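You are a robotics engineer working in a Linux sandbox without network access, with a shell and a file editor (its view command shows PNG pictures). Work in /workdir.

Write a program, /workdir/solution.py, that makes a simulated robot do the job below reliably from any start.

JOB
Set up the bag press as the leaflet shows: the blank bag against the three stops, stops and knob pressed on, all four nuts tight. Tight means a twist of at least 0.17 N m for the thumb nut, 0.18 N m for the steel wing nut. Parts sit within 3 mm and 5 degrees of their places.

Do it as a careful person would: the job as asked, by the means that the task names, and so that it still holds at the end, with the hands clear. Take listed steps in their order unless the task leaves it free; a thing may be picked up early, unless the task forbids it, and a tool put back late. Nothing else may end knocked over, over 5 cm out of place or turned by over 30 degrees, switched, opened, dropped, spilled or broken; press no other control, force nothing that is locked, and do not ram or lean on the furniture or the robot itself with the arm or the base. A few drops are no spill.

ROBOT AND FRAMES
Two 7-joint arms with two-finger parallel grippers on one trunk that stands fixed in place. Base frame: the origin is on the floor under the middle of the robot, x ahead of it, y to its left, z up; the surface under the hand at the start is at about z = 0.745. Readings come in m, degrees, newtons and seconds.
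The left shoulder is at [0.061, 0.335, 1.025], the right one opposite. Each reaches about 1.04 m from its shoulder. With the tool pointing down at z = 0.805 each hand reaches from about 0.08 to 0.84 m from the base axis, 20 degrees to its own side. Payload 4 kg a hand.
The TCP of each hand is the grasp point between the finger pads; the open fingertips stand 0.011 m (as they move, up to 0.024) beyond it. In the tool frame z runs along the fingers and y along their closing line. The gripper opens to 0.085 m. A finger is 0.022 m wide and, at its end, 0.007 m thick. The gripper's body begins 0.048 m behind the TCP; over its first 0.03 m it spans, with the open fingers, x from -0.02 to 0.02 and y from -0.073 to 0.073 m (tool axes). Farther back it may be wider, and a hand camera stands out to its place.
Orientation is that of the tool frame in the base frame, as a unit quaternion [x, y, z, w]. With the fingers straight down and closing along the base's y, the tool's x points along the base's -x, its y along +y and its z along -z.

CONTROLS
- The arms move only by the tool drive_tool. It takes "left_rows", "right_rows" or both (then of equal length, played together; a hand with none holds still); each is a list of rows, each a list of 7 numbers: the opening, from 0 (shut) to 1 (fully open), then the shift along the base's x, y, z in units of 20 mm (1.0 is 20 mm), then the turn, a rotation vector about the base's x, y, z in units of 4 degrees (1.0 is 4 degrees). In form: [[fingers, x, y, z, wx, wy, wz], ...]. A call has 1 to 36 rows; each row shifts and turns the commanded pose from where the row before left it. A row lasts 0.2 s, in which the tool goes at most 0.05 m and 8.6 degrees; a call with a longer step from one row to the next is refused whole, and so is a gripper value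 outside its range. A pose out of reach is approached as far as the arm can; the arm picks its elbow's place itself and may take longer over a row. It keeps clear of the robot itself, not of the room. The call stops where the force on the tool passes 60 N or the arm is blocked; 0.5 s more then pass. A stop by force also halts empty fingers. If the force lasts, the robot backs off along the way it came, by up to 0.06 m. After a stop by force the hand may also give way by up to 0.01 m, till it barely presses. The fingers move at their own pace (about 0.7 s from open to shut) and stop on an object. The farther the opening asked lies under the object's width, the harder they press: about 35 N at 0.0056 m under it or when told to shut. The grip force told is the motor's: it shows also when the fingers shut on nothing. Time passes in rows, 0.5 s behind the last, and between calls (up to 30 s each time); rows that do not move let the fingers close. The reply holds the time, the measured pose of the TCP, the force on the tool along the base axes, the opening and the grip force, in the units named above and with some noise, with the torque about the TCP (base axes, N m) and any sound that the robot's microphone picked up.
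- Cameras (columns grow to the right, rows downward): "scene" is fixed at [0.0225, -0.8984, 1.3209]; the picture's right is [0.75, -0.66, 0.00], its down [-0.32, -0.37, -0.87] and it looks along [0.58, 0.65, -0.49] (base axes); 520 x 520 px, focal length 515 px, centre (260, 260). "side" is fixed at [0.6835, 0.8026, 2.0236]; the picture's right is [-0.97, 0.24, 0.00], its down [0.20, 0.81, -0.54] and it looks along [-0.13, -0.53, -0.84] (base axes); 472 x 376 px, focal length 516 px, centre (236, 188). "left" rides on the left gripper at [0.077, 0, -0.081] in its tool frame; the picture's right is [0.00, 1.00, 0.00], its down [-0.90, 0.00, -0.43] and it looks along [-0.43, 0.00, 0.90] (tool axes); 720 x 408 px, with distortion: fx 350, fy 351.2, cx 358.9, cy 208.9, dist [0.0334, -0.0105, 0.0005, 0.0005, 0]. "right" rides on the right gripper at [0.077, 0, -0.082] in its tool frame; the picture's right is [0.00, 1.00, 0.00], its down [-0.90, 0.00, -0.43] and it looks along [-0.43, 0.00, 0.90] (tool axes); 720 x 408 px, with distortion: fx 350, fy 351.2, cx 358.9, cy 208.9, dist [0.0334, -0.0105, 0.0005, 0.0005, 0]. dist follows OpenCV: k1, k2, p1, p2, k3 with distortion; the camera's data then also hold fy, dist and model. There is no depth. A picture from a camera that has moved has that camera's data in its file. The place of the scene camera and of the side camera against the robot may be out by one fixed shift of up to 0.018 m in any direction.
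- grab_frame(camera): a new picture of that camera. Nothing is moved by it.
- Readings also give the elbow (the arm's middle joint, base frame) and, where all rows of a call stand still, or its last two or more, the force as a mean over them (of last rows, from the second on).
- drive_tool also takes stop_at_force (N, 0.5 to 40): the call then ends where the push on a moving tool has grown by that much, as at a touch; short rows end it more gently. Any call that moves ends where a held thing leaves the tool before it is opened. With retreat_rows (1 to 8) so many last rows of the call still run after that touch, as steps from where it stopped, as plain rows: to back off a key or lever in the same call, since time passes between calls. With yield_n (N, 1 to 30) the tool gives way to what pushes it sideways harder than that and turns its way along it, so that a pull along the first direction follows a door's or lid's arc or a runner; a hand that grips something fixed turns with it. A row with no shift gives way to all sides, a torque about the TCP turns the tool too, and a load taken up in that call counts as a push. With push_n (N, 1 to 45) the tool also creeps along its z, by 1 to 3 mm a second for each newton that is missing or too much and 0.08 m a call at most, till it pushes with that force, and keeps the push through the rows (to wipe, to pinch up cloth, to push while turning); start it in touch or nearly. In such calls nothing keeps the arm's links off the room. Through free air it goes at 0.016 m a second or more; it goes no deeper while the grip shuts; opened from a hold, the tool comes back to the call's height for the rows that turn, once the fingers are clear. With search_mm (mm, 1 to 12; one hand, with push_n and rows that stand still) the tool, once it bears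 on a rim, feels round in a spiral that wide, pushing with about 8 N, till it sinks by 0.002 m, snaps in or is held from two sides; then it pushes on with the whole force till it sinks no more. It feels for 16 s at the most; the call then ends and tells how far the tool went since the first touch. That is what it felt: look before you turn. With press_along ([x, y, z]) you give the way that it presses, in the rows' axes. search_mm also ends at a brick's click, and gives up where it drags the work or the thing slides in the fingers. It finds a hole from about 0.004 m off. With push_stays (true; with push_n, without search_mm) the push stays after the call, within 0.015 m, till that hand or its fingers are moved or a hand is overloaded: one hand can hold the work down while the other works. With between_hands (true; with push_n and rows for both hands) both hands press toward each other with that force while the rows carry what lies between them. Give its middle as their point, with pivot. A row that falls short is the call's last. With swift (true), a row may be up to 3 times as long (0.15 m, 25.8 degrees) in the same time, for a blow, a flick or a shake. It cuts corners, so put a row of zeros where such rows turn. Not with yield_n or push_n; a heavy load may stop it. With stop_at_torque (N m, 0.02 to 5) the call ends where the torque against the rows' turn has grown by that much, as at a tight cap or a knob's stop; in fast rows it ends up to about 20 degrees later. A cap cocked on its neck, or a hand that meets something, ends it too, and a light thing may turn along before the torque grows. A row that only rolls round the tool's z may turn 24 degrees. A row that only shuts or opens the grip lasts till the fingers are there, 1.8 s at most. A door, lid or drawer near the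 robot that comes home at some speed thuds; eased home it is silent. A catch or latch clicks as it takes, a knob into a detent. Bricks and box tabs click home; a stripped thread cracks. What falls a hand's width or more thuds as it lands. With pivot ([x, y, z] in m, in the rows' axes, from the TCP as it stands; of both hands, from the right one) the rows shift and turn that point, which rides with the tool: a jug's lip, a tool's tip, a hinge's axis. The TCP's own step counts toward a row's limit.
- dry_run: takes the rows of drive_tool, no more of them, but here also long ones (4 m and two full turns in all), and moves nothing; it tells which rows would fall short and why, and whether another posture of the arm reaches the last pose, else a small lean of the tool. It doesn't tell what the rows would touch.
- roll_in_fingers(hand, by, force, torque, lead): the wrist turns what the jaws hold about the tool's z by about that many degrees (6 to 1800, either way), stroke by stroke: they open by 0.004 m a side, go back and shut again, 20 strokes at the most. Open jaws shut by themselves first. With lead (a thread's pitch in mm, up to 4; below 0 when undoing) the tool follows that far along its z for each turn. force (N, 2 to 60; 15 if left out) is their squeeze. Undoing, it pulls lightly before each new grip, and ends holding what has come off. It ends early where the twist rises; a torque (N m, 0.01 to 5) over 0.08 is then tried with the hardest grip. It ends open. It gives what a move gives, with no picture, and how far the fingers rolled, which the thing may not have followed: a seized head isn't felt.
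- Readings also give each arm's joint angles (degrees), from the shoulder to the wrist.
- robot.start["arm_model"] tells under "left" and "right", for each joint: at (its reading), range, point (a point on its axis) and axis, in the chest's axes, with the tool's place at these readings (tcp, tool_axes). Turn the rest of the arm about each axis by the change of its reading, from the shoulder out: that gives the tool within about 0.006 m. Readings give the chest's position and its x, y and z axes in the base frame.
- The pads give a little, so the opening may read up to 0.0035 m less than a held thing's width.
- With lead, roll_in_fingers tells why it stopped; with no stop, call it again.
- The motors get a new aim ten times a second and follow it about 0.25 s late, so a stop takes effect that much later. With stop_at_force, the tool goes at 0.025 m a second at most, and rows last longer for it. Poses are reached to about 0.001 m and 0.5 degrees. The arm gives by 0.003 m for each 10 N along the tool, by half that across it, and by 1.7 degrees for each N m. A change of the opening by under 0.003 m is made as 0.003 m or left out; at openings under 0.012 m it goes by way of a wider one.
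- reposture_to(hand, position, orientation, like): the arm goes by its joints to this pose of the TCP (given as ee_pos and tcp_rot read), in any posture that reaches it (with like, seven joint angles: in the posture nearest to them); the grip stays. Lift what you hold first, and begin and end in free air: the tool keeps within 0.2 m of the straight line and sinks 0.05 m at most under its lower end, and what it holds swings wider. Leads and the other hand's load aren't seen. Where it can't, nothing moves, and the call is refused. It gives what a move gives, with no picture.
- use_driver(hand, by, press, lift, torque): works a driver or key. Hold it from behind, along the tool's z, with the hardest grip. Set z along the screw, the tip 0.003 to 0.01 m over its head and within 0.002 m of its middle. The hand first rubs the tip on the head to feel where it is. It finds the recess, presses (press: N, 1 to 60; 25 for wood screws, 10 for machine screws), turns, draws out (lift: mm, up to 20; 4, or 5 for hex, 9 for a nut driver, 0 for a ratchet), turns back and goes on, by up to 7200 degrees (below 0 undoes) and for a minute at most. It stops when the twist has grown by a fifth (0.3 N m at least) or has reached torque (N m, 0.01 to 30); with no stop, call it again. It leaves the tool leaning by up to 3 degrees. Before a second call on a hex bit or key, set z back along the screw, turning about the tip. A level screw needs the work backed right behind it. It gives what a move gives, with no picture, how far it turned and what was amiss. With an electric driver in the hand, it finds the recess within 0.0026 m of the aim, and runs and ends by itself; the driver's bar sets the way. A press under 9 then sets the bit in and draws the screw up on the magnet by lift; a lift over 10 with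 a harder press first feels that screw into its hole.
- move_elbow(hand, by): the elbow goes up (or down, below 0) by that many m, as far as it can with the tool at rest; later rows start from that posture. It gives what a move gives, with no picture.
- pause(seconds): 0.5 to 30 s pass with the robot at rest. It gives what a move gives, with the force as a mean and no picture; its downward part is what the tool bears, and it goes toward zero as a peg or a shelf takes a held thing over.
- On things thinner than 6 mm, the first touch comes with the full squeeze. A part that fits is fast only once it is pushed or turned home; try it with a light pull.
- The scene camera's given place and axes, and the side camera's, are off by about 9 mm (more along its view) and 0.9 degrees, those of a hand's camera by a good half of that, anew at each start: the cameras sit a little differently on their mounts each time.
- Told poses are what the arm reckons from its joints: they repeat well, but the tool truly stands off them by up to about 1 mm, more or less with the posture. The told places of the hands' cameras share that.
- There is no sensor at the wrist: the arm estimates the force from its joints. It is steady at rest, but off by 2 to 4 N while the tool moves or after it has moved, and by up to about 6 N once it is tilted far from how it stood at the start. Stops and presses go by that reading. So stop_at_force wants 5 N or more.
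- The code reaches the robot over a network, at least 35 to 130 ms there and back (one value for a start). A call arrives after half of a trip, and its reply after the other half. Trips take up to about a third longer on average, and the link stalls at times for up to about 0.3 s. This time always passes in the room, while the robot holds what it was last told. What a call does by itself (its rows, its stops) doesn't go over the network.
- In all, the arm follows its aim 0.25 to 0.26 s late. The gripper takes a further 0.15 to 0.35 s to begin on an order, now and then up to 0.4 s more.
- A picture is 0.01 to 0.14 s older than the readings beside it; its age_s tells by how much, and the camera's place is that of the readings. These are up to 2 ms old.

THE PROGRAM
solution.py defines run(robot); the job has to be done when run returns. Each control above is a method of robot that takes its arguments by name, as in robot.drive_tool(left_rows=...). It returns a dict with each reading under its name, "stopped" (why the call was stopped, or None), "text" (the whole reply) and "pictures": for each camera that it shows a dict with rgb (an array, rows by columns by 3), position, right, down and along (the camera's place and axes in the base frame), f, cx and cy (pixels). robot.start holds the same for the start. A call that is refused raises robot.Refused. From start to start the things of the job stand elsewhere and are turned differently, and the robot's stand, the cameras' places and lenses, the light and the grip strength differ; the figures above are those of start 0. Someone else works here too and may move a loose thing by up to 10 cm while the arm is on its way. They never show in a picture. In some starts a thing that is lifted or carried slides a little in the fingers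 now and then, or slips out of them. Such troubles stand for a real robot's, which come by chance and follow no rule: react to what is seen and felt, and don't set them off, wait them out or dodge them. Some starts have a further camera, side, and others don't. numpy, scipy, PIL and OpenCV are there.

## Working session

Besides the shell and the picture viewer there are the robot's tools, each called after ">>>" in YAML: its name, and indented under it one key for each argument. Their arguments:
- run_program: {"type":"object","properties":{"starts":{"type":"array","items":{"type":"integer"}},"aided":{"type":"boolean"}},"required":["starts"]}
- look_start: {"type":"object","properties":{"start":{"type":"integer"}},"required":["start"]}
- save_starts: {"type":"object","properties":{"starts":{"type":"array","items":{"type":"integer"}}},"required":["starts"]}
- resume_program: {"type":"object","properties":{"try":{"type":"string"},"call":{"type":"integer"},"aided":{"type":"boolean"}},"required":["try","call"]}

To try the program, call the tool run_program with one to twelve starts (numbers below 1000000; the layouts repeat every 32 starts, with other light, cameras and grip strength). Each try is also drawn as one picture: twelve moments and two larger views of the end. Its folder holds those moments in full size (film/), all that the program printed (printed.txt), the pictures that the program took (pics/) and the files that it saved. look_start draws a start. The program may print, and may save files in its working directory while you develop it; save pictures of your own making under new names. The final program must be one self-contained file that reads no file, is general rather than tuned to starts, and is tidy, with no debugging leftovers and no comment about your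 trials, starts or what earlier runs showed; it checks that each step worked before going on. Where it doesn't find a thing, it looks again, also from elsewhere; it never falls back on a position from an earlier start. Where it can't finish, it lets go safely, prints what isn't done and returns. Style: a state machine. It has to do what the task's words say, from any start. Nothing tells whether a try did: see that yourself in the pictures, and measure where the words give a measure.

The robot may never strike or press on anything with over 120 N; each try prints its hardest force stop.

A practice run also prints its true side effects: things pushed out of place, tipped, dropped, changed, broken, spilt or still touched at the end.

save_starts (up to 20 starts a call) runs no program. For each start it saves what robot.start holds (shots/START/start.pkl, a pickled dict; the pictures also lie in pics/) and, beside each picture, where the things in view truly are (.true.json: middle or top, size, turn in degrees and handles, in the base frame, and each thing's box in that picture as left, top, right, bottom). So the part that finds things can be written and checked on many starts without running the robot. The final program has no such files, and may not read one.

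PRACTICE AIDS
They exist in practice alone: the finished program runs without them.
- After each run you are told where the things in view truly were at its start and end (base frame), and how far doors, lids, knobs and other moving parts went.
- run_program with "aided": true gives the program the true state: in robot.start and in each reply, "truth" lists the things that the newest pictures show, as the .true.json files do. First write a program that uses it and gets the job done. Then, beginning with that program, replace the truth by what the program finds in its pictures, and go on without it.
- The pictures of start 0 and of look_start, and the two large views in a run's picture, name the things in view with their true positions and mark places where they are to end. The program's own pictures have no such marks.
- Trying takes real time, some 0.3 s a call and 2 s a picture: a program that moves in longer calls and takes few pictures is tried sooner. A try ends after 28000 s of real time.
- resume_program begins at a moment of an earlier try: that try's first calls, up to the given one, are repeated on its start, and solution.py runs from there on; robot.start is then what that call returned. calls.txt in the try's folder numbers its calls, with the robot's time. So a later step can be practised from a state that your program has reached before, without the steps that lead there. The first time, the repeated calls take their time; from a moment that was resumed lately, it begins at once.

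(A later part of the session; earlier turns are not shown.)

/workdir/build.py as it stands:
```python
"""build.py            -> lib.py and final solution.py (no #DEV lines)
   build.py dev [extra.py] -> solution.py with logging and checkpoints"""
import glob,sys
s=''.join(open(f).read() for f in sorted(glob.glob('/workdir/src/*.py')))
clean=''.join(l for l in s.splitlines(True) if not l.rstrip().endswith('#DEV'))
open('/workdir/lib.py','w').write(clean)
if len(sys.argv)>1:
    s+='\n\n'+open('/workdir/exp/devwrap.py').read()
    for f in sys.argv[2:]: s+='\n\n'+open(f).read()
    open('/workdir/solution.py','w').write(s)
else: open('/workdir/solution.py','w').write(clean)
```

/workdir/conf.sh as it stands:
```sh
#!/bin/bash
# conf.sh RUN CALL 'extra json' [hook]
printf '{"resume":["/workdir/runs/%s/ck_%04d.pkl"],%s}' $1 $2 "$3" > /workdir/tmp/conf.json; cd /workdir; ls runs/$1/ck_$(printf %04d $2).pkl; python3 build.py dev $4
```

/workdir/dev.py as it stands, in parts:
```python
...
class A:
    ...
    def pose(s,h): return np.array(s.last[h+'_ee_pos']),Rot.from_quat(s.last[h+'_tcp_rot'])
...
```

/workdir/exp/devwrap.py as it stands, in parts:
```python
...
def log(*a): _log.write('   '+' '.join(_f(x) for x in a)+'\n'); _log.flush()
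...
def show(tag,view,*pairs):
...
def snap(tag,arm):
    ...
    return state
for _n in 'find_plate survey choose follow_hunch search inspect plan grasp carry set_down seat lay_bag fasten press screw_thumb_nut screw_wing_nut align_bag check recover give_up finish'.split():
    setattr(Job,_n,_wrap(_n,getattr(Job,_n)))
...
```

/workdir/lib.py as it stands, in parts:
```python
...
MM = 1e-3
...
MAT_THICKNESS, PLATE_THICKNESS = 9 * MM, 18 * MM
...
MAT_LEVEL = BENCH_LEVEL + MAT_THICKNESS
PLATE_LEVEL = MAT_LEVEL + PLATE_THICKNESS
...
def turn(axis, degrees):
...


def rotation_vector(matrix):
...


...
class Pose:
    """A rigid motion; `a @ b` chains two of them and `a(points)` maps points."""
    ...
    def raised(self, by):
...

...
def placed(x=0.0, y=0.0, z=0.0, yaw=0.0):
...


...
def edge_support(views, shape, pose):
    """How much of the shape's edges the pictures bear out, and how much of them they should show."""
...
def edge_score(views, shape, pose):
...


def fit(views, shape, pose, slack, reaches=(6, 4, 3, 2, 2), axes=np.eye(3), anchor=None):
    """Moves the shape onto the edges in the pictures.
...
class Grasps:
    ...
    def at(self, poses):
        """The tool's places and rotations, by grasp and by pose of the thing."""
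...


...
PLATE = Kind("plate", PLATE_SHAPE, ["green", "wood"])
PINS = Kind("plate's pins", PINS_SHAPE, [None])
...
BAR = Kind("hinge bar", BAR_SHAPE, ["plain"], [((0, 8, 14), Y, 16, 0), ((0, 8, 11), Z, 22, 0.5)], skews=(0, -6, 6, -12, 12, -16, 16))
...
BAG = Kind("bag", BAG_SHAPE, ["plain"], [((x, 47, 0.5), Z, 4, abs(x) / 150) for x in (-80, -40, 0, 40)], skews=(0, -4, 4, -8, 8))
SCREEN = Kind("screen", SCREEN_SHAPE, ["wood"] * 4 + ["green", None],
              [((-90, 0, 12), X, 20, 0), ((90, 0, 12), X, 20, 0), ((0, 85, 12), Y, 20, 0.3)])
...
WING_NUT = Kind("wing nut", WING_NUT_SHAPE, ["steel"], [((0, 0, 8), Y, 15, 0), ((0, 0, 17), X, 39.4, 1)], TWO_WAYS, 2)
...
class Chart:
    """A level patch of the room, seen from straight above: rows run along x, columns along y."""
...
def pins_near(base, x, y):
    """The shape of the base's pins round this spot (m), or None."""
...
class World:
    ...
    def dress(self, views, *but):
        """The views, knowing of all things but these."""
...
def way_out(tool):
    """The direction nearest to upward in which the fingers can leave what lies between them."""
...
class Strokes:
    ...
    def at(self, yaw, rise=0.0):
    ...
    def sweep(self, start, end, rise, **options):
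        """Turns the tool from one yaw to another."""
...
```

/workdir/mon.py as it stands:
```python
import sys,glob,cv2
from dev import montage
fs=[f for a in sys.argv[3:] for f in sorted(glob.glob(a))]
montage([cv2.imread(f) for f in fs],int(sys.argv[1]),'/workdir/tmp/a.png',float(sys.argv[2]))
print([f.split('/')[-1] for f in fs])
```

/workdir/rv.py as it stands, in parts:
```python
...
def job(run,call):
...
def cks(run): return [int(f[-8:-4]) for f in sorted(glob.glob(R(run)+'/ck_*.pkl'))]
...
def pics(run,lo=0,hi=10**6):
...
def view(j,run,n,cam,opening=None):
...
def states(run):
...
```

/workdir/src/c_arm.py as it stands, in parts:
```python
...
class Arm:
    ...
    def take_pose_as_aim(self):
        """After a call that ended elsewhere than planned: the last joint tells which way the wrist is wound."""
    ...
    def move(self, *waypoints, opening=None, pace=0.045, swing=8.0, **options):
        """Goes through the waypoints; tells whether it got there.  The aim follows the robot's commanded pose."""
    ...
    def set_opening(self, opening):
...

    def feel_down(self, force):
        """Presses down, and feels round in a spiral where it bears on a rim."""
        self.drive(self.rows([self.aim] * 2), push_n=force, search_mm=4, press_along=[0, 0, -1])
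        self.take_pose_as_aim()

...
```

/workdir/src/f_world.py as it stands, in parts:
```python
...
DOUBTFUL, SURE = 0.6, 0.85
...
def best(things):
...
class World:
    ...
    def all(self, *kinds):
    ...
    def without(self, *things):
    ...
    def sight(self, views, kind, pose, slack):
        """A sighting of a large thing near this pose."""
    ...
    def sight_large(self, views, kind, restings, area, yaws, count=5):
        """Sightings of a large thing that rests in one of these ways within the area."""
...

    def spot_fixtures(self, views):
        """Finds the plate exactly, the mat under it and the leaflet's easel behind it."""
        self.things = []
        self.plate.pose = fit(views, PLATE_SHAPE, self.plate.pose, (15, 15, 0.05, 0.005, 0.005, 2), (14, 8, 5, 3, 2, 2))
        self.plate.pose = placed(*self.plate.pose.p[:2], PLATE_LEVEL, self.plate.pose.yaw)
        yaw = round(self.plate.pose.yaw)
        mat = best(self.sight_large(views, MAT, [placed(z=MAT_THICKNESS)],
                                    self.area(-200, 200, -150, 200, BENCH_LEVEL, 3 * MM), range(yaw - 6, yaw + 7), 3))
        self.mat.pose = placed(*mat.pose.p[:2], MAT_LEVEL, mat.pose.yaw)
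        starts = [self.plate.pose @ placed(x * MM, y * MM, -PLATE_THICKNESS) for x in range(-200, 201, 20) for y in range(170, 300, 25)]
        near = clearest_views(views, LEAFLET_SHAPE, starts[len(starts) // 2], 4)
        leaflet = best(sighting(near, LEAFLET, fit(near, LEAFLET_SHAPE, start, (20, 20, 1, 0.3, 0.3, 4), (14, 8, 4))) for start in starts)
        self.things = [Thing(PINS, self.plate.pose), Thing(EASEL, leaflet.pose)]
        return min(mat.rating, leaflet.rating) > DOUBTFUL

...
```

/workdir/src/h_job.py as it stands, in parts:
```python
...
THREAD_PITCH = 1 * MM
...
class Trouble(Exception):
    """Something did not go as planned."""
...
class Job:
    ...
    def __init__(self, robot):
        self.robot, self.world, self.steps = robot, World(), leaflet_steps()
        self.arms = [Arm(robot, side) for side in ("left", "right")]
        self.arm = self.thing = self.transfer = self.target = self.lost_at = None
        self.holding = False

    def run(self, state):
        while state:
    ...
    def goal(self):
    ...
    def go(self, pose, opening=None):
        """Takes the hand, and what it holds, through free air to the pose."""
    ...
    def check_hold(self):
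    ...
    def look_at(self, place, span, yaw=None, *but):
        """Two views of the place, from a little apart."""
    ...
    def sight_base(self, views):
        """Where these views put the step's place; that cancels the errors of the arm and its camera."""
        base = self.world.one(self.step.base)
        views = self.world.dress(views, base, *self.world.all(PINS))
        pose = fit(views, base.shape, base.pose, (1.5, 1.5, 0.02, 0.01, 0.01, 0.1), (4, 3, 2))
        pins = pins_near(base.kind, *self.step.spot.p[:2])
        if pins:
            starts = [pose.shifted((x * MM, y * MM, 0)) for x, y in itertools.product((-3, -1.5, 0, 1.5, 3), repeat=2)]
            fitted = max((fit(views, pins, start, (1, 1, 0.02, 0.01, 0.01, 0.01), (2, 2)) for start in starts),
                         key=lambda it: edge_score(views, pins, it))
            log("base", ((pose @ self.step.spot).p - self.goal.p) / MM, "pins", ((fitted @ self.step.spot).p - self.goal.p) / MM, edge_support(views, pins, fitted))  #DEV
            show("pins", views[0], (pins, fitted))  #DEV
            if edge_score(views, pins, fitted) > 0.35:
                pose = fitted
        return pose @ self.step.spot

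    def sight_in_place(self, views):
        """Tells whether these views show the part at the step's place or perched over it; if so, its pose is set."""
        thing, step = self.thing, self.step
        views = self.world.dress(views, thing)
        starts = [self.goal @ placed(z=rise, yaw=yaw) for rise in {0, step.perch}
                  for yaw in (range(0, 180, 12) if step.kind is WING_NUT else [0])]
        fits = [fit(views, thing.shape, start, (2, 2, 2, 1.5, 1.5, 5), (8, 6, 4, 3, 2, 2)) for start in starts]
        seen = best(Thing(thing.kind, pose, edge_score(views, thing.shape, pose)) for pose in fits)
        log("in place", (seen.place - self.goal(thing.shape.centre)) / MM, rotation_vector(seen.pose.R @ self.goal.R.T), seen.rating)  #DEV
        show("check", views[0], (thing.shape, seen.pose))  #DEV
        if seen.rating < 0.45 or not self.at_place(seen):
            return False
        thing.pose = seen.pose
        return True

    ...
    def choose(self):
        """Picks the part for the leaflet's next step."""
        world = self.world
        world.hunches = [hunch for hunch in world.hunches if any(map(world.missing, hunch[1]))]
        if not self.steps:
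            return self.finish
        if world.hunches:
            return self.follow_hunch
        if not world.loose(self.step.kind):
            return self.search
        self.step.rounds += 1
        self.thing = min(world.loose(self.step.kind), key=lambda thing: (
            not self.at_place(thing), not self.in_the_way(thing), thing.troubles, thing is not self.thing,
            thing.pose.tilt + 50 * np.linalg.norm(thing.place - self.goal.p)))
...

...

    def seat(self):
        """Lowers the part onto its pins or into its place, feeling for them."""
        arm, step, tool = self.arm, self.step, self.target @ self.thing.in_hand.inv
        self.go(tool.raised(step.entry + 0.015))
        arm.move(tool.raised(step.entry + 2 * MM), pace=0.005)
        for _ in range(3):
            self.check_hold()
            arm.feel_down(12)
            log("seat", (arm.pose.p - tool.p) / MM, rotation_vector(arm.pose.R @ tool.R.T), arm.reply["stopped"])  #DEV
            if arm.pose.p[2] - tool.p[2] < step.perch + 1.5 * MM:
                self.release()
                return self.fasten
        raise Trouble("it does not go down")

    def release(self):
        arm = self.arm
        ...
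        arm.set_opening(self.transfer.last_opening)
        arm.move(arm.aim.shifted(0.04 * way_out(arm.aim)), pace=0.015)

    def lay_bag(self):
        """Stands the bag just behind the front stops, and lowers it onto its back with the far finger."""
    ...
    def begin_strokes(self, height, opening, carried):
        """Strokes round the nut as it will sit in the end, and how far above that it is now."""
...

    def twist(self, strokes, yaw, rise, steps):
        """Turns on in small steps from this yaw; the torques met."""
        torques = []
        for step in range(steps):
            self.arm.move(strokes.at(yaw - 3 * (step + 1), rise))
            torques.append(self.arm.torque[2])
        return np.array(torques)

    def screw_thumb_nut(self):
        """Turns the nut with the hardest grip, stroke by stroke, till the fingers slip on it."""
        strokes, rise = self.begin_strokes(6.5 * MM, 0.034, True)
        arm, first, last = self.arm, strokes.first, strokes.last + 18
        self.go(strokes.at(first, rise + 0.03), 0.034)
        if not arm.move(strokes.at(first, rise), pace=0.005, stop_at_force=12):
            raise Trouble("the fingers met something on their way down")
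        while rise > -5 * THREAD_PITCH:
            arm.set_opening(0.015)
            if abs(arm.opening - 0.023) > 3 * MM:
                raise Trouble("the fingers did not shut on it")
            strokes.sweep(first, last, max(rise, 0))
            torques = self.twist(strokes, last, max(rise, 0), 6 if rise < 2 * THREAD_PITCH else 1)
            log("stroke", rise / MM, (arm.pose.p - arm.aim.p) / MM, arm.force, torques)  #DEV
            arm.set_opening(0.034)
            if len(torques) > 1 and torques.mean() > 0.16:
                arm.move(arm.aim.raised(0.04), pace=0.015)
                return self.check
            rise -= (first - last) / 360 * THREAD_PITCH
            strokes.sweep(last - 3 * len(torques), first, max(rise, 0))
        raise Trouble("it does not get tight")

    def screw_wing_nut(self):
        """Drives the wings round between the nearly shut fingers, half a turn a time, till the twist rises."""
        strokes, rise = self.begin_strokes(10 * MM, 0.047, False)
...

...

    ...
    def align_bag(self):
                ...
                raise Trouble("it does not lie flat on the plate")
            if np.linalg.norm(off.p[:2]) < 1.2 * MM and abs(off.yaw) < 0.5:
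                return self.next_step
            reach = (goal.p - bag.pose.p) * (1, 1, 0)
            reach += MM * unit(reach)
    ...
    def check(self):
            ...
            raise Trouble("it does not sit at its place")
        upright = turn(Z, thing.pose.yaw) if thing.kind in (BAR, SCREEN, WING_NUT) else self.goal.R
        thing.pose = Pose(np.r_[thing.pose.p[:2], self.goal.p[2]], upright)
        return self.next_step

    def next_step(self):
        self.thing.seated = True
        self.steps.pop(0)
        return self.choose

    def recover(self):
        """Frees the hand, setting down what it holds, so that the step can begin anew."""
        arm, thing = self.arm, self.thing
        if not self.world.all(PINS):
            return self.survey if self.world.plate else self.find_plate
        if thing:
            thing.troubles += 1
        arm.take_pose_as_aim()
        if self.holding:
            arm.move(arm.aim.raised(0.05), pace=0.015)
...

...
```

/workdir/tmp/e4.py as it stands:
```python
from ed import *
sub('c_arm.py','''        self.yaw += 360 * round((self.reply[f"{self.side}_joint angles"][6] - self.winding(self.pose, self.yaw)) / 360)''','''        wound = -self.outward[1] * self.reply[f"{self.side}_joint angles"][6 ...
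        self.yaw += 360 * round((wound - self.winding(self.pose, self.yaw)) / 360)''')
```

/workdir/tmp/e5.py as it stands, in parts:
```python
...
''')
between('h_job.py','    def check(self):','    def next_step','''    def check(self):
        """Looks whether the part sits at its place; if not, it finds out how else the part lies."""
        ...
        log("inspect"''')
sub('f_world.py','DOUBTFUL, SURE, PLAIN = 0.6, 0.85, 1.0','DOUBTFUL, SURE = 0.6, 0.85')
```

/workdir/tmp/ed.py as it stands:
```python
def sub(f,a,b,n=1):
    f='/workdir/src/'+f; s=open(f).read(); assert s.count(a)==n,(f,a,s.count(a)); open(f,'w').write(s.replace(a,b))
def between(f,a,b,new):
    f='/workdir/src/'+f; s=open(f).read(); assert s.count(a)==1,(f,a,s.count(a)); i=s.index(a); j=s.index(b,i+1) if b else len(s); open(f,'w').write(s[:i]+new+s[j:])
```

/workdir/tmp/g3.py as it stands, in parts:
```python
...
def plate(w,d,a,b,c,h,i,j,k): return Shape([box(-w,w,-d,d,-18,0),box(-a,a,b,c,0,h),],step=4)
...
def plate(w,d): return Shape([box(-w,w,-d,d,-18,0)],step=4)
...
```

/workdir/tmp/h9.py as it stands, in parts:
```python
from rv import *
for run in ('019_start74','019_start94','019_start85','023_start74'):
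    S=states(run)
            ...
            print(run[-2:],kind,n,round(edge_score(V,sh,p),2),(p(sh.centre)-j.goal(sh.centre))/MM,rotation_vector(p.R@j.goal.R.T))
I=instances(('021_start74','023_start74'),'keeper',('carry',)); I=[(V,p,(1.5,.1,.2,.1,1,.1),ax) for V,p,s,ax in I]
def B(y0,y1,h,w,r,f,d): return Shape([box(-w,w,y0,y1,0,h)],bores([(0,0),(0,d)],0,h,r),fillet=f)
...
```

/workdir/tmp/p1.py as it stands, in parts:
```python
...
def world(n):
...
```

```bash
cd /workdir/tmp; cat > e1.py <<'EOF'
from ed import *
between('h_job.py','    def seat(self):','    def release(self):','''    def seat(self):
        """Lowers the part onto its pins or into its place; where it bears on a rim, it feels for the way in."""
        arm, step, tool = self.arm, self.step, self.target @ self.thing.in_hand.inv
        self.go(tool.raised(step.entry + 0.012))
        for force in (8, 13, None, None):
            arm.move(tool.raised(-0.006), pace=0.004, stop_at_force=force) if force else arm.feel_down(12)
            log("seat", (arm.pose.p - tool.p) / MM, rotation_vector(arm.pose.R @ tool.R.T), arm.force, (arm.reply["stopped"] or "")[:50])  #DEV
            self.check_hold()
            if arm.pose.p[2] - tool.p[2] < step.perch + 1.5 * MM:
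                self.release()
                return self.fasten
        raise Trouble("it does not go down")

''')
sub('h_job.py','''        arm.move(arm.aim.shifted(0.04 * way_out(arm.aim)), pace=0.015)

    def lay_bag''','''        if not arm.move(arm.aim.shifted(0.04 * way_out(arm.aim)), pace=0.015):
            arm.take_pose_as_aim()

    def lay_bag''')
between('h_job.py','    def twist(self','    def screw_wing_nut','''    def twist(self, strokes, yaw, rise, steps):
        """Turns on in small steps from this yaw; the torques met."""
        torques = []
        for step in range(steps):
            self.arm.move(strokes.at(yaw - 3 * (step + 1), rise))
            torques.append(self.arm.torque[2])
        return np.array(torques)

    def screw_thumb_nut(self):
        """Turns the nut with the hardest grip, stroke by stroke, till the fingers slip on it."""
        strokes, rise = self.begin_strokes(6.5 * MM, 0.034, True)
        arm, first, last, tight = self.arm, strokes.first, strokes.last, 0
        self.go(strokes.at(first, rise + 0.03), 0.034)
        if not arm.move(strokes.at(first, rise), pace=0.005, stop_at_force=12):
            raise Trouble("the fingers met something on their way down")
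        while rise > -5 * THREAD_PITCH:
            arm.set_opening(0.015)
            if abs(arm.opening - 0.023) > 3 * MM:
                raise Trouble("the fingers did not shut on it")
            strokes.sweep(first, last, max(rise, 0))
            log("stroke", rise / MM, (arm.pose.p - arm.aim.p) / MM, arm.force, arm.torque)  #DEV
            twist = arm.let_go(0.034)
            log("   twist", twist)  #DEV
            tight += twist > 0.17
            if tight == 2:
                arm.move(arm.aim.raised(0.04), pace=0.015)
                return self.check
            rise -= (first - last) / 360 * THREAD_PITCH
            strokes.sweep(last, first, max(rise, 0))
        raise Trouble("it does not get tight")

''')
sub('c_arm.py','''    def feel_down(self''','''    def let_go(self, opening):
        """Opens the fingers; tells the twist about the upright that they bore till then."""
        twist = self.torque[2]
        self.set_opening(opening)
        return twist - self.torque[2]

    def feel_down(self''')
sub('f_world.py','''    def spot_fixtures(self, views):''','''    def track_plate(self, views):
        """Finds where the plate has been shifted to; what is fitted to it has gone along."""
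        riders = [self.plate] + self.all(PINS) + [thing for thing in self.things if thing.seated]
        yaw, middle = round(self.plate.pose.yaw), self.plate.pose.p[:2]
        found = [self.sight(views, PLATE, self.plate.pose, (4, 4, 0.05, 0.005, 0.005, 1))]
        if found[0].rating < SURE:
            found += self.without(*riders).sight_large(views, PLATE, [placed(z=PLATE_THICKNESS)],
                                                       Chart(middle - 0.12, middle + 0.12, MAT_LEVEL, 3 * MM), range(yaw - 20, yaw + 21, 2))
        seen = best(found)
        log("plate", (seen.pose.p - self.plate.pose.p) / MM, seen.pose.yaw - self.plate.pose.yaw, [it.rating for it in found])  #DEV
        if seen.rating > DOUBTFUL:
            motion = placed(*seen.pose.p[:2], PLATE_LEVEL, seen.pose.yaw) @ self.plate.pose.inv
            for thing in riders:
                thing.pose = motion @ thing.pose

    def spot_fixtures(self, views):''')
sub('h_job.py','''        upright = turn(Z, thing.pose.yaw) if thing.kind in (BAR, SCREEN, WING_NUT) else self.goal.R
        thing.pose = Pose(np.r_[thing.pose.p[:2], self.goal.p[2]], upright)
        return self.next_step

    def next_step(self):
        self.thing.seated = True
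        self.steps.pop(0)
        return self.choose
''','''        upright = turn(Z, thing.pose.yaw) if thing.kind in (BAR, SCREEN, WING_NUT) else self.goal.R
        thing.pose = Pose(np.r_[thing.pose.p[:2], self.goal.p[2]], upright)
        return self.next_step

    def next_step(self):
        shifted = np.linalg.norm(self.thing.pose.p - self.goal.p) > 2.5 * MM
        if self.step.base is PLATE and self.step.kind is not BAR:
            self.thing.pose = self.goal
        self.thing.seated = True
        self.steps.pop(0)
        return self.track_plate if shifted and self.steps else self.choose

    def track_plate(self):
        """Looks whether the plate has been shifted."""
        self.world.track_plate(self.look_at(self.world.plate.pose.p, 0.36, None, *self.world.all(BAG, SCREEN)))
        return self.choose
''')
sub('h_job.py','''            arm.move(arm.aim.raised(0.04), pace=0.015)
        return self.choose

    def give_up''','''            arm.move(arm.aim.raised(0.04), pace=0.015)
        return self.track_plate if self.step.troubles % 2 == 0 else self.choose

    def give_up''')
EOF
python3 e1.py; cd ..; sed -i 's/align_bag check recover/align_bag check track_plate recover/' exp/devwrap.py; ./conf.sh 024_start74 577 '"real":900,"troubles":1,"until":7'
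```

```text
runs/024_start74/ck_0577.pkl
```

>>> resume_program:
  try: "024_start74"
  call: 577

```text
start 74: the program ran to its end; ended at 1097 s after 27 calls; force stops 0; side effects: none; picture: runs/026_start74/film.png
truly, at the start (base frame, m): screen rest middle [0.433, -0.257, 0.765], turned 160.0 degrees; screen rest middle [0.562, -0.27, 0.765], turned -14.0 degrees; hinge block middle [0.778, -0.308, 0.764], turned 24.0 degrees; hinge block middle [0.625, -0.3, 0.764], turned -135.0 degrees; hinge bar middle [0.54, 0.224, 0.776], turned -176.0 degrees; hinge keeper middle [0.677, -0.155, 0.758], turned 95.0 degrees; hinge keeper middle [0.374, -0.341, 0.758], turned 95.0 degrees; flat paper bag middle [0.704, 0.34, 0.815], turned -90.0 degrees; small printing screen middle [0.461, 0.377, 0.768], turned -10.0 degrees; clamp jaw middle [0.529, -0.332, 0.759], turned -90.0 degrees; clamp jaw middle [0.529, -0.394, 0.759], turned -90.0 degrees; small squeegee middle [0.665, -0.443, 0.787], turned 58.0 degrees; register stop middle [0.379, -0.175, 0.763], turned 24.0 degrees; register stop middle [0.386, -0.283, 0.763], turned -31.0 degrees; register stop middle [0.427, -0.327, 0.763], turned 32.0 degrees; thumb nut middle [0.457, -0.201, 0.762], turned -111.0 degrees
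truly, at the end (base frame, m): screen rest middle [0.428, 0.108, 0.783], turned -85.0 degrees; screen rest middle [0.442, -0.057, 0.783], turned -85.0 degrees; hinge block middle [0.658, -0.074, 0.782], turned -86.0 degrees; hinge block middle [0.639, 0.161, 0.782], turned -86.0 degrees; hinge bar middle [0.623, 0.042, 0.794], turned -86.0 degrees; hinge keeper middle [0.639, 0.161, 0.797], turned -85.0 degrees; hinge keeper middle [0.658, -0.074, 0.797], turned -89.0 degrees; flat paper bag middle [0.543, 0.001, 0.778], turned -90.0 degrees; small printing screen middle [0.461, 0.377, 0.768], turned -10.0 degrees; clamp jaw middle [0.529, -0.332, 0.759], turned -90.0 degrees; clamp jaw middle [0.529, -0.394, 0.759], turned -90.0 degrees; small squeegee middle [0.665, -0.443, 0.787], turned 58.0 degrees; register stop middle [0.471, -0.094, 0.781], turned 131.0 degrees; register stop middle [0.52, 0.168, 0.781], turned 72.0 degrees; register stop middle [0.452, 0.15, 0.781], turned 75.0 degrees; thumb nut middle [0.642, 0.161, 0.81], turned -148.0 degrees
left 7 t 1096 real 54 calls 604
```

```bash
cd /workdir; cat runs/026_start74/log.txt | cut -c1-300; ls runs/026_start74
```

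```text
   resumed /workdir/runs/024_start74/ck_0577.pkl
choose bag #577 t0 v1 right
inspect bag #577 t0 v1 right
   MISS [-14.1 -10.9 -18.2] [-0.115 0.573 -6.5] [2.1 2.1 -2.1] 
   go failed True None [0.014 0.011 0.018]
   inspect bag (bag [0.666 -0.247 4.0] [0.704 0.339 0.818] -90.3 93.0 1.019)
plan bag #583 t1067 v2 left
   transfer left final 0.026 w 4.0 pick [0.7 0.339 0.881] -90.3 [0.641 -3.0 0] put [0.492 -0.001 0.894] -90.1 [0 0 -0]
grasp bag #583 t1067 v2 left
   pregrasp [0.102 -0.002 0] [0 0 0.299] (73.5 120.0) 0.597
   gripped 0.001 0.004 [0.49 -0.222 -0.069]
carry bag #589 t1077 v3 left
lay_bag bag #590 t1080 v3 left
align_bag bag #600 t1092 v9 left
   bag [0.521 -0.392 -0] 0.493 1.014
choose screen #604 t1096 v10 left
calls.txt
ck_0577.pkl
ck_0589.pkl
ck_0600.pkl
ck_0604.pkl
film
film.png
log.txt
pics
printed.txt
solution.py
v001_inspect.jpg
v002_pregrasp.jpg
v003_bag0_scene.jpg
v004_bag0_left.jpg
v005_bag1_scene.jpg
v006_bag1_left.jpg
v007_bag2_scene.jpg
v008_bag2_left.jpg
v009_bag.jpg
```

```bash
cd /workdir; ./py mon.py 3 0.75 'runs/026_start74/v00[3-9]*'
```

```text
['v003_bag0_scene.jpg', 'v004_bag0_left.jpg', 'v005_bag1_scene.jpg', 'v006_bag1_left.jpg', 'v007_bag2_scene.jpg', 'v008_bag2_left.jpg', 'v009_bag.jpg']
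```

View /workdir/tmp/a.png

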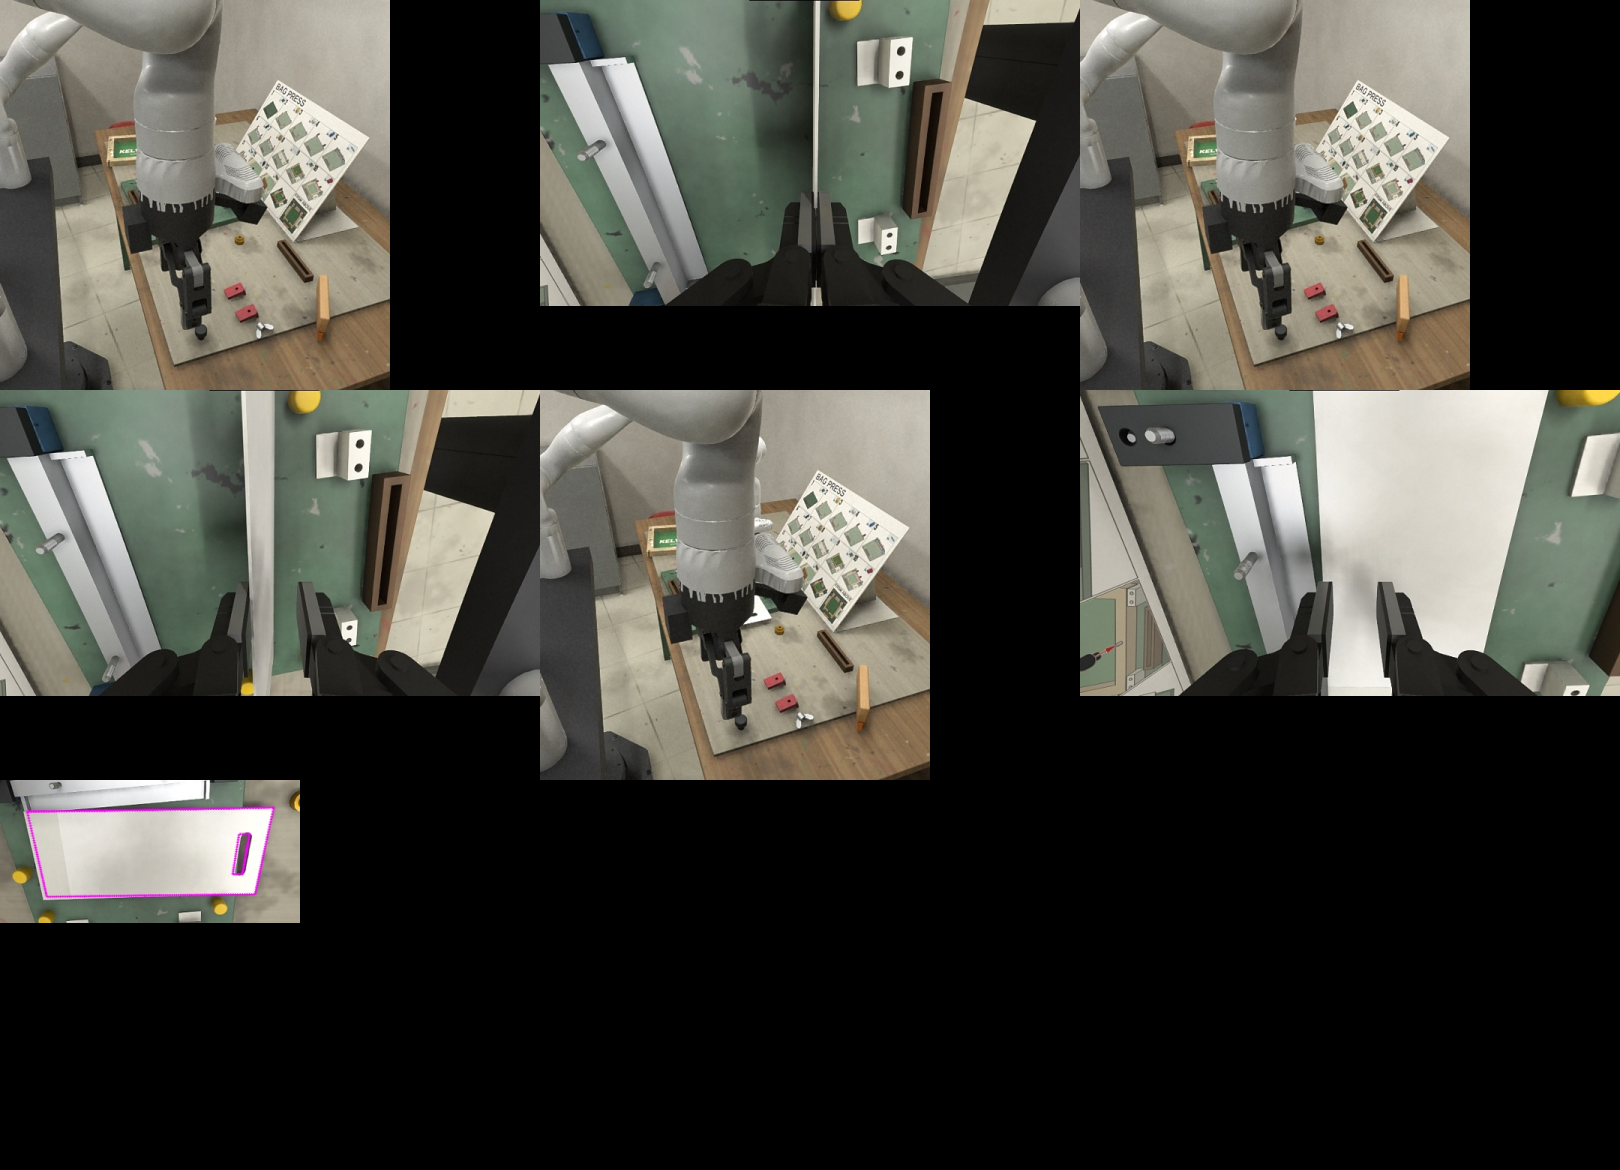

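```bash
cd /workdir; python3 build.py dev; cat > tmp/b1.py <<'EOF'
from rv import *
for run in ['019_start74','019_start85','019_start94','021_start74','024_start74','026_start74']:
    S=states(run); C=cks(run)
    for i,(st,kind,n) in enumerate(S[:-1]):
        if st in('carry','align_bag') and n in C and S[i+1][0] in('seat','choose'):
            j=job(run,n); P=pics(run,n,S[i+1][2])
            if not P: continue
            V=[view(j,run,*p,0.085 if st!='carry' else None) for p in P]
            if st=='carry': j.thing.pose=V[0].hand@j.thing.in_hand
            else: j.thing.pose=j.goal
            base=j.world.plate
            V=j.world.dress(V,base,*j.world.all(PINS))
            out=[]
            for d in (0,6,15):
                p=fit(V,base.shape,base.pose.shifted((d*MM,d*MM,0)),(1.5,1.5,0.02,0.01,0.01,0.1),(4,3,2))
                g,t=edge_support(V,base.shape,p); out.append(round(g/(t+3),2))
            print(run,st,kind,n,out,round(t))
EOF
./py tmp/b1.py
```

```text
019_start74 carry stop 47 [np.float64(0.4), np.float64(0.08), np.float64(0.07)] 79
019_start74 carry stop 70 [np.float64(0.43), np.float64(0.07), np.float64(0.07)] 80
019_start74 carry stop 98 [np.float64(0.69), np.float64(0.06), np.float64(0.07)] 109
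019_start74 carry stop 126 [np.float64(0.57), np.float64(0.17), np.float64(0.12)] 132
019_start74 carry rest 154 [np.float64(0.65), np.float64(0.3), np.float64(0.36)] 320
019_start74 carry rest 175 [np.float64(0.68), np.float64(0.29), np.float64(0.32)] 259
019_start74 carry hinge block 196 [np.float64(0.81), np.float64(0.05), np.float64(0.04)] 106
019_start74 carry hinge block 220 [np.float64(0.72), np.float64(0.2), np.float64(0.01)] 38
019_start74 carry hinge bar 242 [np.float64(0.71), np.float64(0.3), np.float64(0.31)] 323
019_start85 carry stop 48 [np.float64(0.41), np.float64(0.15), np.float64(0.09)] 97
019_start85 carry stop 76 [np.float64(0.68), np.float64(0.12), np.float64(0.09)] 140
019_start94 carry stop 50 [np.float64(0.57), np.float64(0.21), np.float64(0.29)] 124
019_start94 carry stop 78 [np.float64(0.56), np.float64(0.11), np.float64(0.05)] 138
019_start94 carry stop 106 [np.float64(0.75), np.float64(0.02), np.float64(0.02)] 89
019_start94 carry rest 135 [np.float64(0.72), np.float64(0.31), np.float64(0.38)] 348
019_start94 carry rest 157 [np.float64(0.66), np.float64(0.17), np.float64(0.06)] 120
019_start94 carry hinge block 178 [np.float64(0.69), np.float64(0.29), np.float64(0.05)] 63
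019_start94 carry hinge block 199 [np.float64(0.74), np.float64(0.03), np.float64(0.02)] 207
019_start94 carry hinge bar 220 [np.float64(0.76), np.float64(0.28), np.float64(0.29)] 343
024_start74 carry keeper 313 [np.float64(0.66), np.float64(0.13), np.float64(0.17)] 65
024_start74 carry thumb nut 337 [np.float64(0.7), np.float64(0.22), np.float64(0.03)] 123
024_start74 carry thumb nut 511 [np.float64(0.74), np.float64(0.22), np.float64(0.21)] 116
026_start74 align_bag bag 600 [np.float64(0.26), np.float64(0.29), np.float64(0.23)] 752
```

```bash
cd /workdir/tmp; cat > e1.py <<'EOF'
from ed import *
between('h_job.py','        pins = pins_near(base.kind, *self.step.spot.p[:2])\n        if pins:','    def sight_in_place','''        score, pins = edge_score(views, base.shape, pose), pins_near(base.kind, *self.step.spot.p[:2])
        log("base", ((pose @ self.step.spot).p - self.goal.p) / MM, score)  #DEV
        show("base", views[0], (base.shape, pose))  #DEV
        if pins:
            starts = [pose.shifted((x * MM, y * MM, 0)) for x, y in itertools.product((-3, -1.5, 0, 1.5, 3), repeat=2)]
            fitted = max((fit(views, pins, start, (1, 1, 0.02, 0.01, 0.01, 0.01), (2, 2)) for start in starts),
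                         key=lambda it: edge_score(views, pins, it))
            log("pins", ((fitted @ self.step.spot).p - self.goal.p) / MM, edge_score(views, pins, fitted))  #DEV
            show("pins", views[0], (pins, fitted))  #DEV
            if edge_score(views, pins, fitted) > 0.35:
                pose, score = fitted, max(score, edge_score(views, pins, fitted))
        if score < 0.42 and not self.plate_tracked:
            self.plate_in_doubt = True
            raise Trouble(f"the {base.kind.name} is not where it was seen")
        return pose @ self.step.spot

''')
sub('h_job.py','''        if score < 0.42 and not self.plate_tracked:
''','''        if score < 0.42 - 0.05 * self.step.troubles:
''')
sub('h_job.py','        self.holding = False\n\n    def run','        self.holding = self.plate_in_doubt = False\n\n    def run')
sub('h_job.py','''        if world.hunches:
            return self.follow_hunch
''','''        if self.plate_in_doubt:
            return self.track_plate
        if world.hunches:
            return self.follow_hunch
''')
sub('h_job.py','''        shifted = np.linalg.norm(self.thing.pose.p - self.goal.p) > 2.5 * MM
''','''        self.plate_in_doubt = np.linalg.norm(self.thing.pose.p - self.goal.p) > 2.5 * MM
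''')
sub('h_job.py','''        return self.track_plate if shifted and self.steps else self.choose
''','''        return self.choose
''')
sub('h_job.py','''        self.world.track_plate(self.look_at(''','''        self.plate_in_doubt = False
        self.world.track_plate(self.look_at(''')
sub('h_job.py','''        return self.track_plate if self.step.troubles % 2 == 0 else self.choose
''','''        return self.choose
''')
sub('h_job.py','''        if thing:
            thing.troubles += 1
''','''        if thing:
            thing.troubles += 1
        self.plate_in_doubt |= self.step.troubles % 3 == 2
''')
sub('h_job.py','''            if np.linalg.norm(off.p[:2]) < 1.2 * MM and abs(off.yaw) < 0.5:
                return''','''            if np.linalg.norm(off.p[:2]) < 1.2 * MM and abs(off.yaw) < 0.5:
                snap("bagdone", self.arm)  #DEV
                return''')
EOF
python3 e1.py; cd ..; echo '{"real":3000,"troubles":6}' > tmp/conf.json; python3 build.py dev
```

```text
(no output)
```

>>> run_program:
  starts: [96,100,101,106,108,113]

```text
start 96: the program ran to its end; ended at 459 s after 302 calls; force stops 0; side effects: none; picture: runs/027_start96/film.png
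truly, at the start (base frame, m): screen rest middle [0.611, -0.254, 0.765], turned 60.0 degrees; screen rest middle [0.49, -0.466, 0.765], turned -176.0 degrees; hinge block middle [0.827, -0.33, 0.764], turned 106.0 degrees; hinge block middle [0.693, -0.301, 0.764], turned 83.0 degrees; hinge bar middle [0.688, 0.282, 0.776], turned -90.0 degrees; hinge keeper middle [0.814, -0.412, 0.758], turned 20.0 degrees; hinge keeper middle [0.66, -0.431, 0.758], turned -90.0 degrees; flat paper bag middle [0.754, 0.29, 0.815], turned -90.0 degrees; small printing screen middle [0.523, 0.371, 0.768], turned 98.0 degrees; clamp jaw middle [0.579, -0.382, 0.759], turned -90.0 degrees; clamp jaw middle [0.579, -0.444, 0.759], turned -90.0 degrees; small squeegee middle [0.729, -0.536, 0.759], turned -147.0 degrees; register stop middle [0.417, -0.273, 0.763], turned -64.0 degrees; register stop middle [0.42, -0.334, 0.763], turned 60.0 degrees; register stop middle [0.5, -0.412, 0.763], turned -141.0 degrees; thumb nut middle [0.517, -0.245, 0.762], turned -90.0 degrees
truly, at the end (base frame, m): screen rest middle [0.5, 0.054, 0.783], turned -90.0 degrees; screen rest middle [0.501, -0.113, 0.783], turned -90.0 degrees; hinge block middle [0.827, -0.33, 0.764], turned 106.0 degrees; hinge block middle [0.715, 0.088, 0.782], turned -90.0 degrees; hinge bar middle [0.688, 0.282, 0.776], turned -90.0 degrees; hinge keeper middle [0.814, -0.412, 0.758], turned 20.0 degrees; hinge keeper middle [0.66, -0.431, 0.758], turned -90.0 degrees; flat paper bag middle [0.754, 0.29, 0.815], turned -90.0 degrees; small printing screen middle [0.523, 0.371, 0.768], turned 98.0 degrees; clamp jaw middle [0.579, -0.382, 0.759], turned -90.0 degrees; clamp jaw middle [0.579, -0.444, 0.759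], turned -90.0 degrees; small squeegee middle [0.729, -0.536, 0.759], turned -147.0 degrees; register stop middle [0.597, 0.105, 0.781], turned 24.0 degrees; register stop middle [0.528, 0.092, 0.781], turned 121.0 degrees; register stop middle [0.528, -0.152, 0.781], turned -47.0 degrees; thumb nut middle [0.517, -0.245, 0.762], turned -90.0 degrees
Not done: hinge block, hinge bar, keeper, keeper, thumb nut, thumb nut, bag, screen, jaw, jaw, wing nut, wing nut, knob, squeegee
left 14 t 459 real 543 calls 302

start 100: the program ran to its end; ended at 546 s after 314 calls; force stops 0; side effects: none; picture: runs/027_start100/film.png
truly, at the start (base frame, m): screen rest middle [0.662, -0.426, 0.765], turned 3.0 degrees; screen rest middle [0.26, -0.208, 0.765], turned 101.0 degrees; hinge block middle [0.578, -0.267, 0.764], turned -112.0 degrees; hinge block middle [0.51, -0.357, 0.764], turned -90.0 degrees; hinge bar middle [0.704, 0.254, 0.776], turned 78.0 degrees; hinge keeper middle [0.573, -0.532, 0.758], turned 25.0 degrees; hinge keeper middle [0.5, -0.441, 0.758], turned -48.0 degrees; flat paper bag middle [0.604, 0.24, 0.815], turned -90.0 degrees; small printing screen middle [0.363, 0.268, 0.768], turned -99.0 degrees; clamp jaw middle [0.429, -0.432, 0.759], turned -90.0 degrees; clamp jaw middle [0.429, -0.494, 0.759], turned -90.0 degrees; small squeegee middle [0.597, -0.39, 0.789], turned -90.0 degrees; register stop middle [0.308, -0.278, 0.763], turned 39.0 degrees; register stop middle [0.31, -0.357, 0.763], turned -90.0 degrees; register stop middle [0.241, -0.404, 0.754], turned 87.0 degrees; thumb nut middle [0.352, -0.309, 0.762], turned -34.0 degrees
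truly, at the end (base frame, m): 
stop: the fingers met something on their way down
Not done: stop, stop, rest, rest, hinge block, hinge block, hinge bar, keeper, keeper, thumb nut, thumb nut, bag, screen, jaw, jaw, wing nut, wing nut, knob, squeegee
left 19 t 546 real 609 calls 314

start 101: the program ran to its end; ended at 409 s after 255 calls; force stops 0; side effects: none; picture: runs/027_start101/film.png
truly, at the start (base frame, m): screen rest middle [0.67, -0.286, 0.765], turned 33.0 degrees; screen rest middle [0.756, -0.418, 0.765], turned 72.0 degrees; hinge block middle [0.584, -0.549, 0.764], turned 161.0 degrees; hinge block middle [0.61, -0.357, 0.764], turned -90.0 degrees; hinge bar middle [0.638, 0.232, 0.776], turned -90.0 degrees; hinge keeper middle [0.68, -0.537, 0.758], turned 43.0 degrees; hinge keeper middle [0.47, -0.49, 0.758], turned 1.0 degrees; flat paper bag middle [0.704, 0.24, 0.815], turned -90.0 degrees; small printing screen middle [0.447, 0.316, 0.768], turned 90.0 degrees; clamp jaw middle [0.529, -0.432, 0.759], turned -90.0 degrees; clamp jaw middle [0.529, -0.494, 0.759], turned -90.0 degrees; small squeegee middle [0.697, -0.39, 0.789], turned -90.0 degrees; register stop middle [0.379, -0.291, 0.763], turned -22.0 degrees; register stop middle [0.379, -0.376, 0.763], turned -124.0 degrees; register stop middle [0.395, -0.415, 0.763], turned 171.0 degrees; thumb nut middle [0.443, -0.31, 0.762], turned -43.0 degrees
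truly, at the end (base frame, m): screen rest middle [0.67, -0.286, 0.765], turned 33.0 degrees; screen rest middle [0.756, -0.418, 0.765], turned 72.0 degrees; hinge block middle [0.584, -0.549, 0.764], turned 161.0 degrees; hinge block middle [0.61, -0.357, 0.764], turned -90.0 degrees; hinge bar middle [0.638, 0.232, 0.776], turned -90.0 degrees; hinge keeper middle [0.68, -0.537, 0.758], turned 43.0 degrees; hinge keeper middle [0.47, -0.49, 0.758], turned 1.0 degrees; flat paper bag middle [0.704, 0.24, 0.815], turned -90.0 degrees; small printing screen middle [0.447, 0.316, 0.768], turned 90.0 degrees; clamp jaw middle [0.529, -0.432, 0.759], turned -90.0 degrees; clamp jaw middle [0.529, -0.494, 0.759], turned -90.0 degrees; small squeegee middle [0.697, -0.39, 0.789], turned -90.0 degrees; register stop middle [0.72, 0.001, 0.763], turned -178.0 degrees; register stop middle [0.547, 0.055, 0.781], turned -13.0 degrees; register stop middle [0.478, 0.042, 0.781], turned -61.0 degrees; thumb nut middle [0.443, -0.31, 0.762], turned -43.0 degrees
stop: it slipped out of the fingers
stop: it is not where it was seen
Not done: stop, rest, rest, hinge block, hinge block, hinge bar, keeper, keeper, thumb nut, thumb nut, bag, screen, jaw, jaw, wing nut, wing nut, knob, squeegee
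left 18 t 409 real 447 calls 255

start 106: the program ran to its end; ended at 529 s after 337 calls; force stops 0; side effects: none; picture: runs/027_start106/film.png
truly, at the start (base frame, m): screen rest middle [0.433, -0.257, 0.765], turned 160.0 degrees; screen rest middle [0.562, -0.27, 0.765], turned -14.0 degrees; hinge block middle [0.778, -0.308, 0.764], turned 24.0 degrees; hinge block middle [0.625, -0.3, 0.764], turned -135.0 degrees; hinge bar middle [0.54, 0.224, 0.776], turned -176.0 degrees; hinge keeper middle [0.677, -0.155, 0.758], turned 95.0 degrees; hinge keeper middle [0.374, -0.341, 0.758], turned 95.0 degrees; flat paper bag middle [0.704, 0.34, 0.815], turned -90.0 degrees; small printing screen middle [0.461, 0.377, 0.768], turned -10.0 degrees; clamp jaw middle [0.529, -0.332, 0.759], turned -90.0 degrees; clamp jaw middle [0.529, -0.394, 0.759], turned -90.0 degrees; small squeegee middle [0.665, -0.443, 0.787], turned 58.0 degrees; register stop middle [0.379, -0.175, 0.763], turned 24.0 degrees; register stop middle [0.386, -0.283, 0.763], turned -31.0 degrees; register stop middle [0.427, -0.327, 0.763], turned 32.0 degrees; thumb nut middle [0.457, -0.201, 0.762], turned -111.0 degrees
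truly, at the end (base frame, m): screen rest middle [0.451, 0.103, 0.783], turned -90.0 degrees; screen rest middle [0.451, -0.062, 0.783], turned -90.0 degrees; hinge block middle [0.778, -0.308, 0.764], turned 24.0 degrees; hinge block middle [0.666, 0.138, 0.782], turned -90.0 degrees; hinge bar middle [0.54, 0.224, 0.776], turned -176.0 degrees; hinge keeper middle [0.677, -0.155, 0.758], turned 95.0 degrees; hinge keeper middle [0.374, -0.341, 0.758], turned 95.0 degrees; flat paper bag middle [0.704, 0.34, 0.815], turned -90.0 degrees; small printing screen middle [0.461, 0.377, 0.768], turned -10.0 degrees; clamp jaw middle [0.529, -0.332, 0.759], turned -90.0 degrees; clamp jaw middle [0.529, -0.394, 0.759], turned -90.0 degrees; small squeegee middle [0.665, -0.443, 0.787], turned 58.0 degrees; register stop middle [0.547, 0.155, 0.781], turned -66.0 degrees; register stop middle [0.478, 0.142, 0.781], turned -118.0 degrees; register stop middle [0.478, -0.102, 0.781], turned 26.0 degrees; thumb nut middle [0.457, -0.201, 0.762], turned -111.0 degrees
hinge block: it has been moved
hinge block: it is not where it was seen
Not done: hinge block, hinge bar, keeper, keeper, thumb nut, thumb nut, bag, screen, jaw, jaw, wing nut, wing nut, knob, squeegee
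left 14 t 529 real 597 calls 337

start 108: the program ran to its end; ended at 1298 s after 815 calls; force stops 0; side effects: none; picture: runs/027_start108/film.png
truly, at the start (base frame, m): screen rest middle [0.529, -0.25, 0.765], turned -90.0 degrees; screen rest middle [0.36, -0.391, 0.765], turned 44.0 degrees; hinge block middle [0.593, -0.219, 0.764], turned -54.0 degrees; hinge block middle [0.614, -0.33, 0.764], turned 139.0 degrees; hinge bar middle [0.638, 0.282, 0.776], turned -90.0 degrees; hinge keeper middle [0.597, -0.387, 0.758], turned 92.0 degrees; hinge keeper middle [0.625, -0.481, 0.758], turned 49.0 degrees; flat paper bag middle [0.704, 0.29, 0.815], turned -90.0 degrees; small printing screen middle [0.476, 0.285, 0.768], turned 112.0 degrees; clamp jaw middle [0.529, -0.382, 0.759], turned -90.0 degrees; clamp jaw middle [0.529, -0.444, 0.759], turned -90.0 degrees; small squeegee middle [0.784, -0.376, 0.787], turned 170.0 degrees; register stop middle [0.367, -0.284, 0.763], turned 40.0 degrees; register stop middle [0.41, -0.307, 0.763], turned -90.0 degrees; register stop middle [0.41, -0.369, 0.763], turned -90.0 degrees; thumb nut middle [0.467, -0.245, 0.762], turned -90.0 degrees
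truly, at the end (base frame, m): screen rest middle [0.451, 0.053, 0.783], turned -90.0 degrees; screen rest middle [0.451, -0.112, 0.783], turned -90.0 degrees; hinge block middle [0.665, 0.089, 0.782], turned -93.0 degrees; hinge block middle [0.665, -0.148, 0.782], turned -90.0 degrees; hinge bar middle [0.639, -0.027, 0.794], turned -90.0 degrees; hinge keeper middle [0.665, 0.089, 0.797], turned -92.0 degrees; hinge keeper middle [0.666, -0.147, 0.797], turned -90.0 degrees; flat paper bag middle [0.547, -0.05, 0.773], turned -90.0 degrees; small printing screen middle [0.476, 0.285, 0.768], turned 112.0 degrees; clamp jaw middle [0.529, -0.382, 0.759], turned -90.0 degrees; clamp jaw middle [0.529, -0.444, 0.759], turned -90.0 degrees; small squeegee middle [0.784, -0.376, 0.787], turned 170.0 degrees; register stop middle [0.547, 0.106, 0.781], turned 129.0 degrees; register stop middle [0.478, 0.093, 0.781], turned -172.0 degrees; register stop middle [0.478, -0.151, 0.781], turned -31.0 degrees; thumb nut middle [0.668, 0.089, 0.81], turned -99.0 degrees
bag: it does not come to lie against the stops
bag: it does not come to lie against the stops
bag: it does not come to lie against the stops
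bag: it does not come to lie against the stops
bag: it does not come to lie against the stops
left 8 t 1298 real 1607 calls 815

start 113: the program ran to its end; ended at 621 s after 352 calls; force stops 0; side effects: none; picture: runs/027_start113/film.png
truly, at the start (base frame, m): screen rest middle [0.622, -0.241, 0.765], turned -107.0 degrees; screen rest middle [0.402, -0.062, 0.762], turned -173.0 degrees; hinge block middle [0.418, -0.377, 0.764], turned -132.0 degrees; hinge block middle [0.59, -0.448, 0.764], turned 149.0 degrees; hinge bar middle [0.688, 0.332, 0.776], turned -90.0 degrees; hinge keeper middle [0.803, -0.369, 0.758], turned -47.0 degrees; hinge keeper middle [0.726, -0.416, 0.758], turned 162.0 degrees; flat paper bag middle [0.754, 0.34, 0.815], turned -90.0 degrees; small printing screen middle [0.545, 0.332, 0.768], turned -90.0 degrees; clamp jaw middle [0.579, -0.332, 0.759], turned -90.0 degrees; clamp jaw middle [0.579, -0.394, 0.759], turned -90.0 degrees; small squeegee middle [0.702, -0.218, 0.787], turned 54.0 degrees; register stop middle [0.432, -0.224, 0.763], turned 76.0 degrees; register stop middle [0.444, -0.259, 0.763], turned -13.0 degrees; register stop middle [0.443, -0.304, 0.763], turned -127.0 degrees; thumb nut middle [0.497, -0.192, 0.762], turned -149.0 degrees
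truly, at the end (base frame, m): screen rest middle [0.622, -0.241, 0.765], turned -107.0 degrees; screen rest middle [0.402, -0.062, 0.762], turned -173.0 degrees; hinge block middle [0.418, -0.377, 0.764], turned -132.0 degrees; hinge block middle [0.59, -0.448, 0.764], turned 149.0 degrees; hinge bar middle [0.688, 0.332, 0.776], turned -90.0 degrees; hinge keeper middle [0.803, -0.369, 0.758], turned -47.0 degrees; hinge keeper middle [0.726, -0.416, 0.758], turned 162.0 degrees; flat paper bag middle [0.754, 0.34, 0.815], turned -90.0 degrees; small printing screen middle [0.545, 0.332, 0.768], turned -90.0 degrees; clamp jaw middle [0.579, -0.332, 0.759], turned -90.0 degrees; clamp jaw middle [0.579, -0.394, 0.759], turned -90.0 degrees; small squeegee middle [0.702, -0.218, 0.787], turned 54.0 degrees; register stop middle [0.597, 0.155, 0.781], turned 127.0 degrees; register stop middle [0.528, 0.142, 0.781], turned -38.0 degrees; register stop middle [0.463, -0.292, 0.763], turned 21.0 degrees; thumb nut middle [0.497, -0.192, 0.762], turned -149.0 degrees
stop: it does not sit at its place
stop: it is not home
stop: it slipped out of the fingers
stop: it is not where it was seen
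Not done: stop, rest, rest, hinge block, hinge block, hinge bar, keeper, keeper, thumb nut, thumb nut, bag, screen, jaw, jaw, wing nut, wing nut, knob, squeegee
left 18 t 621 real 691 calls 352
```

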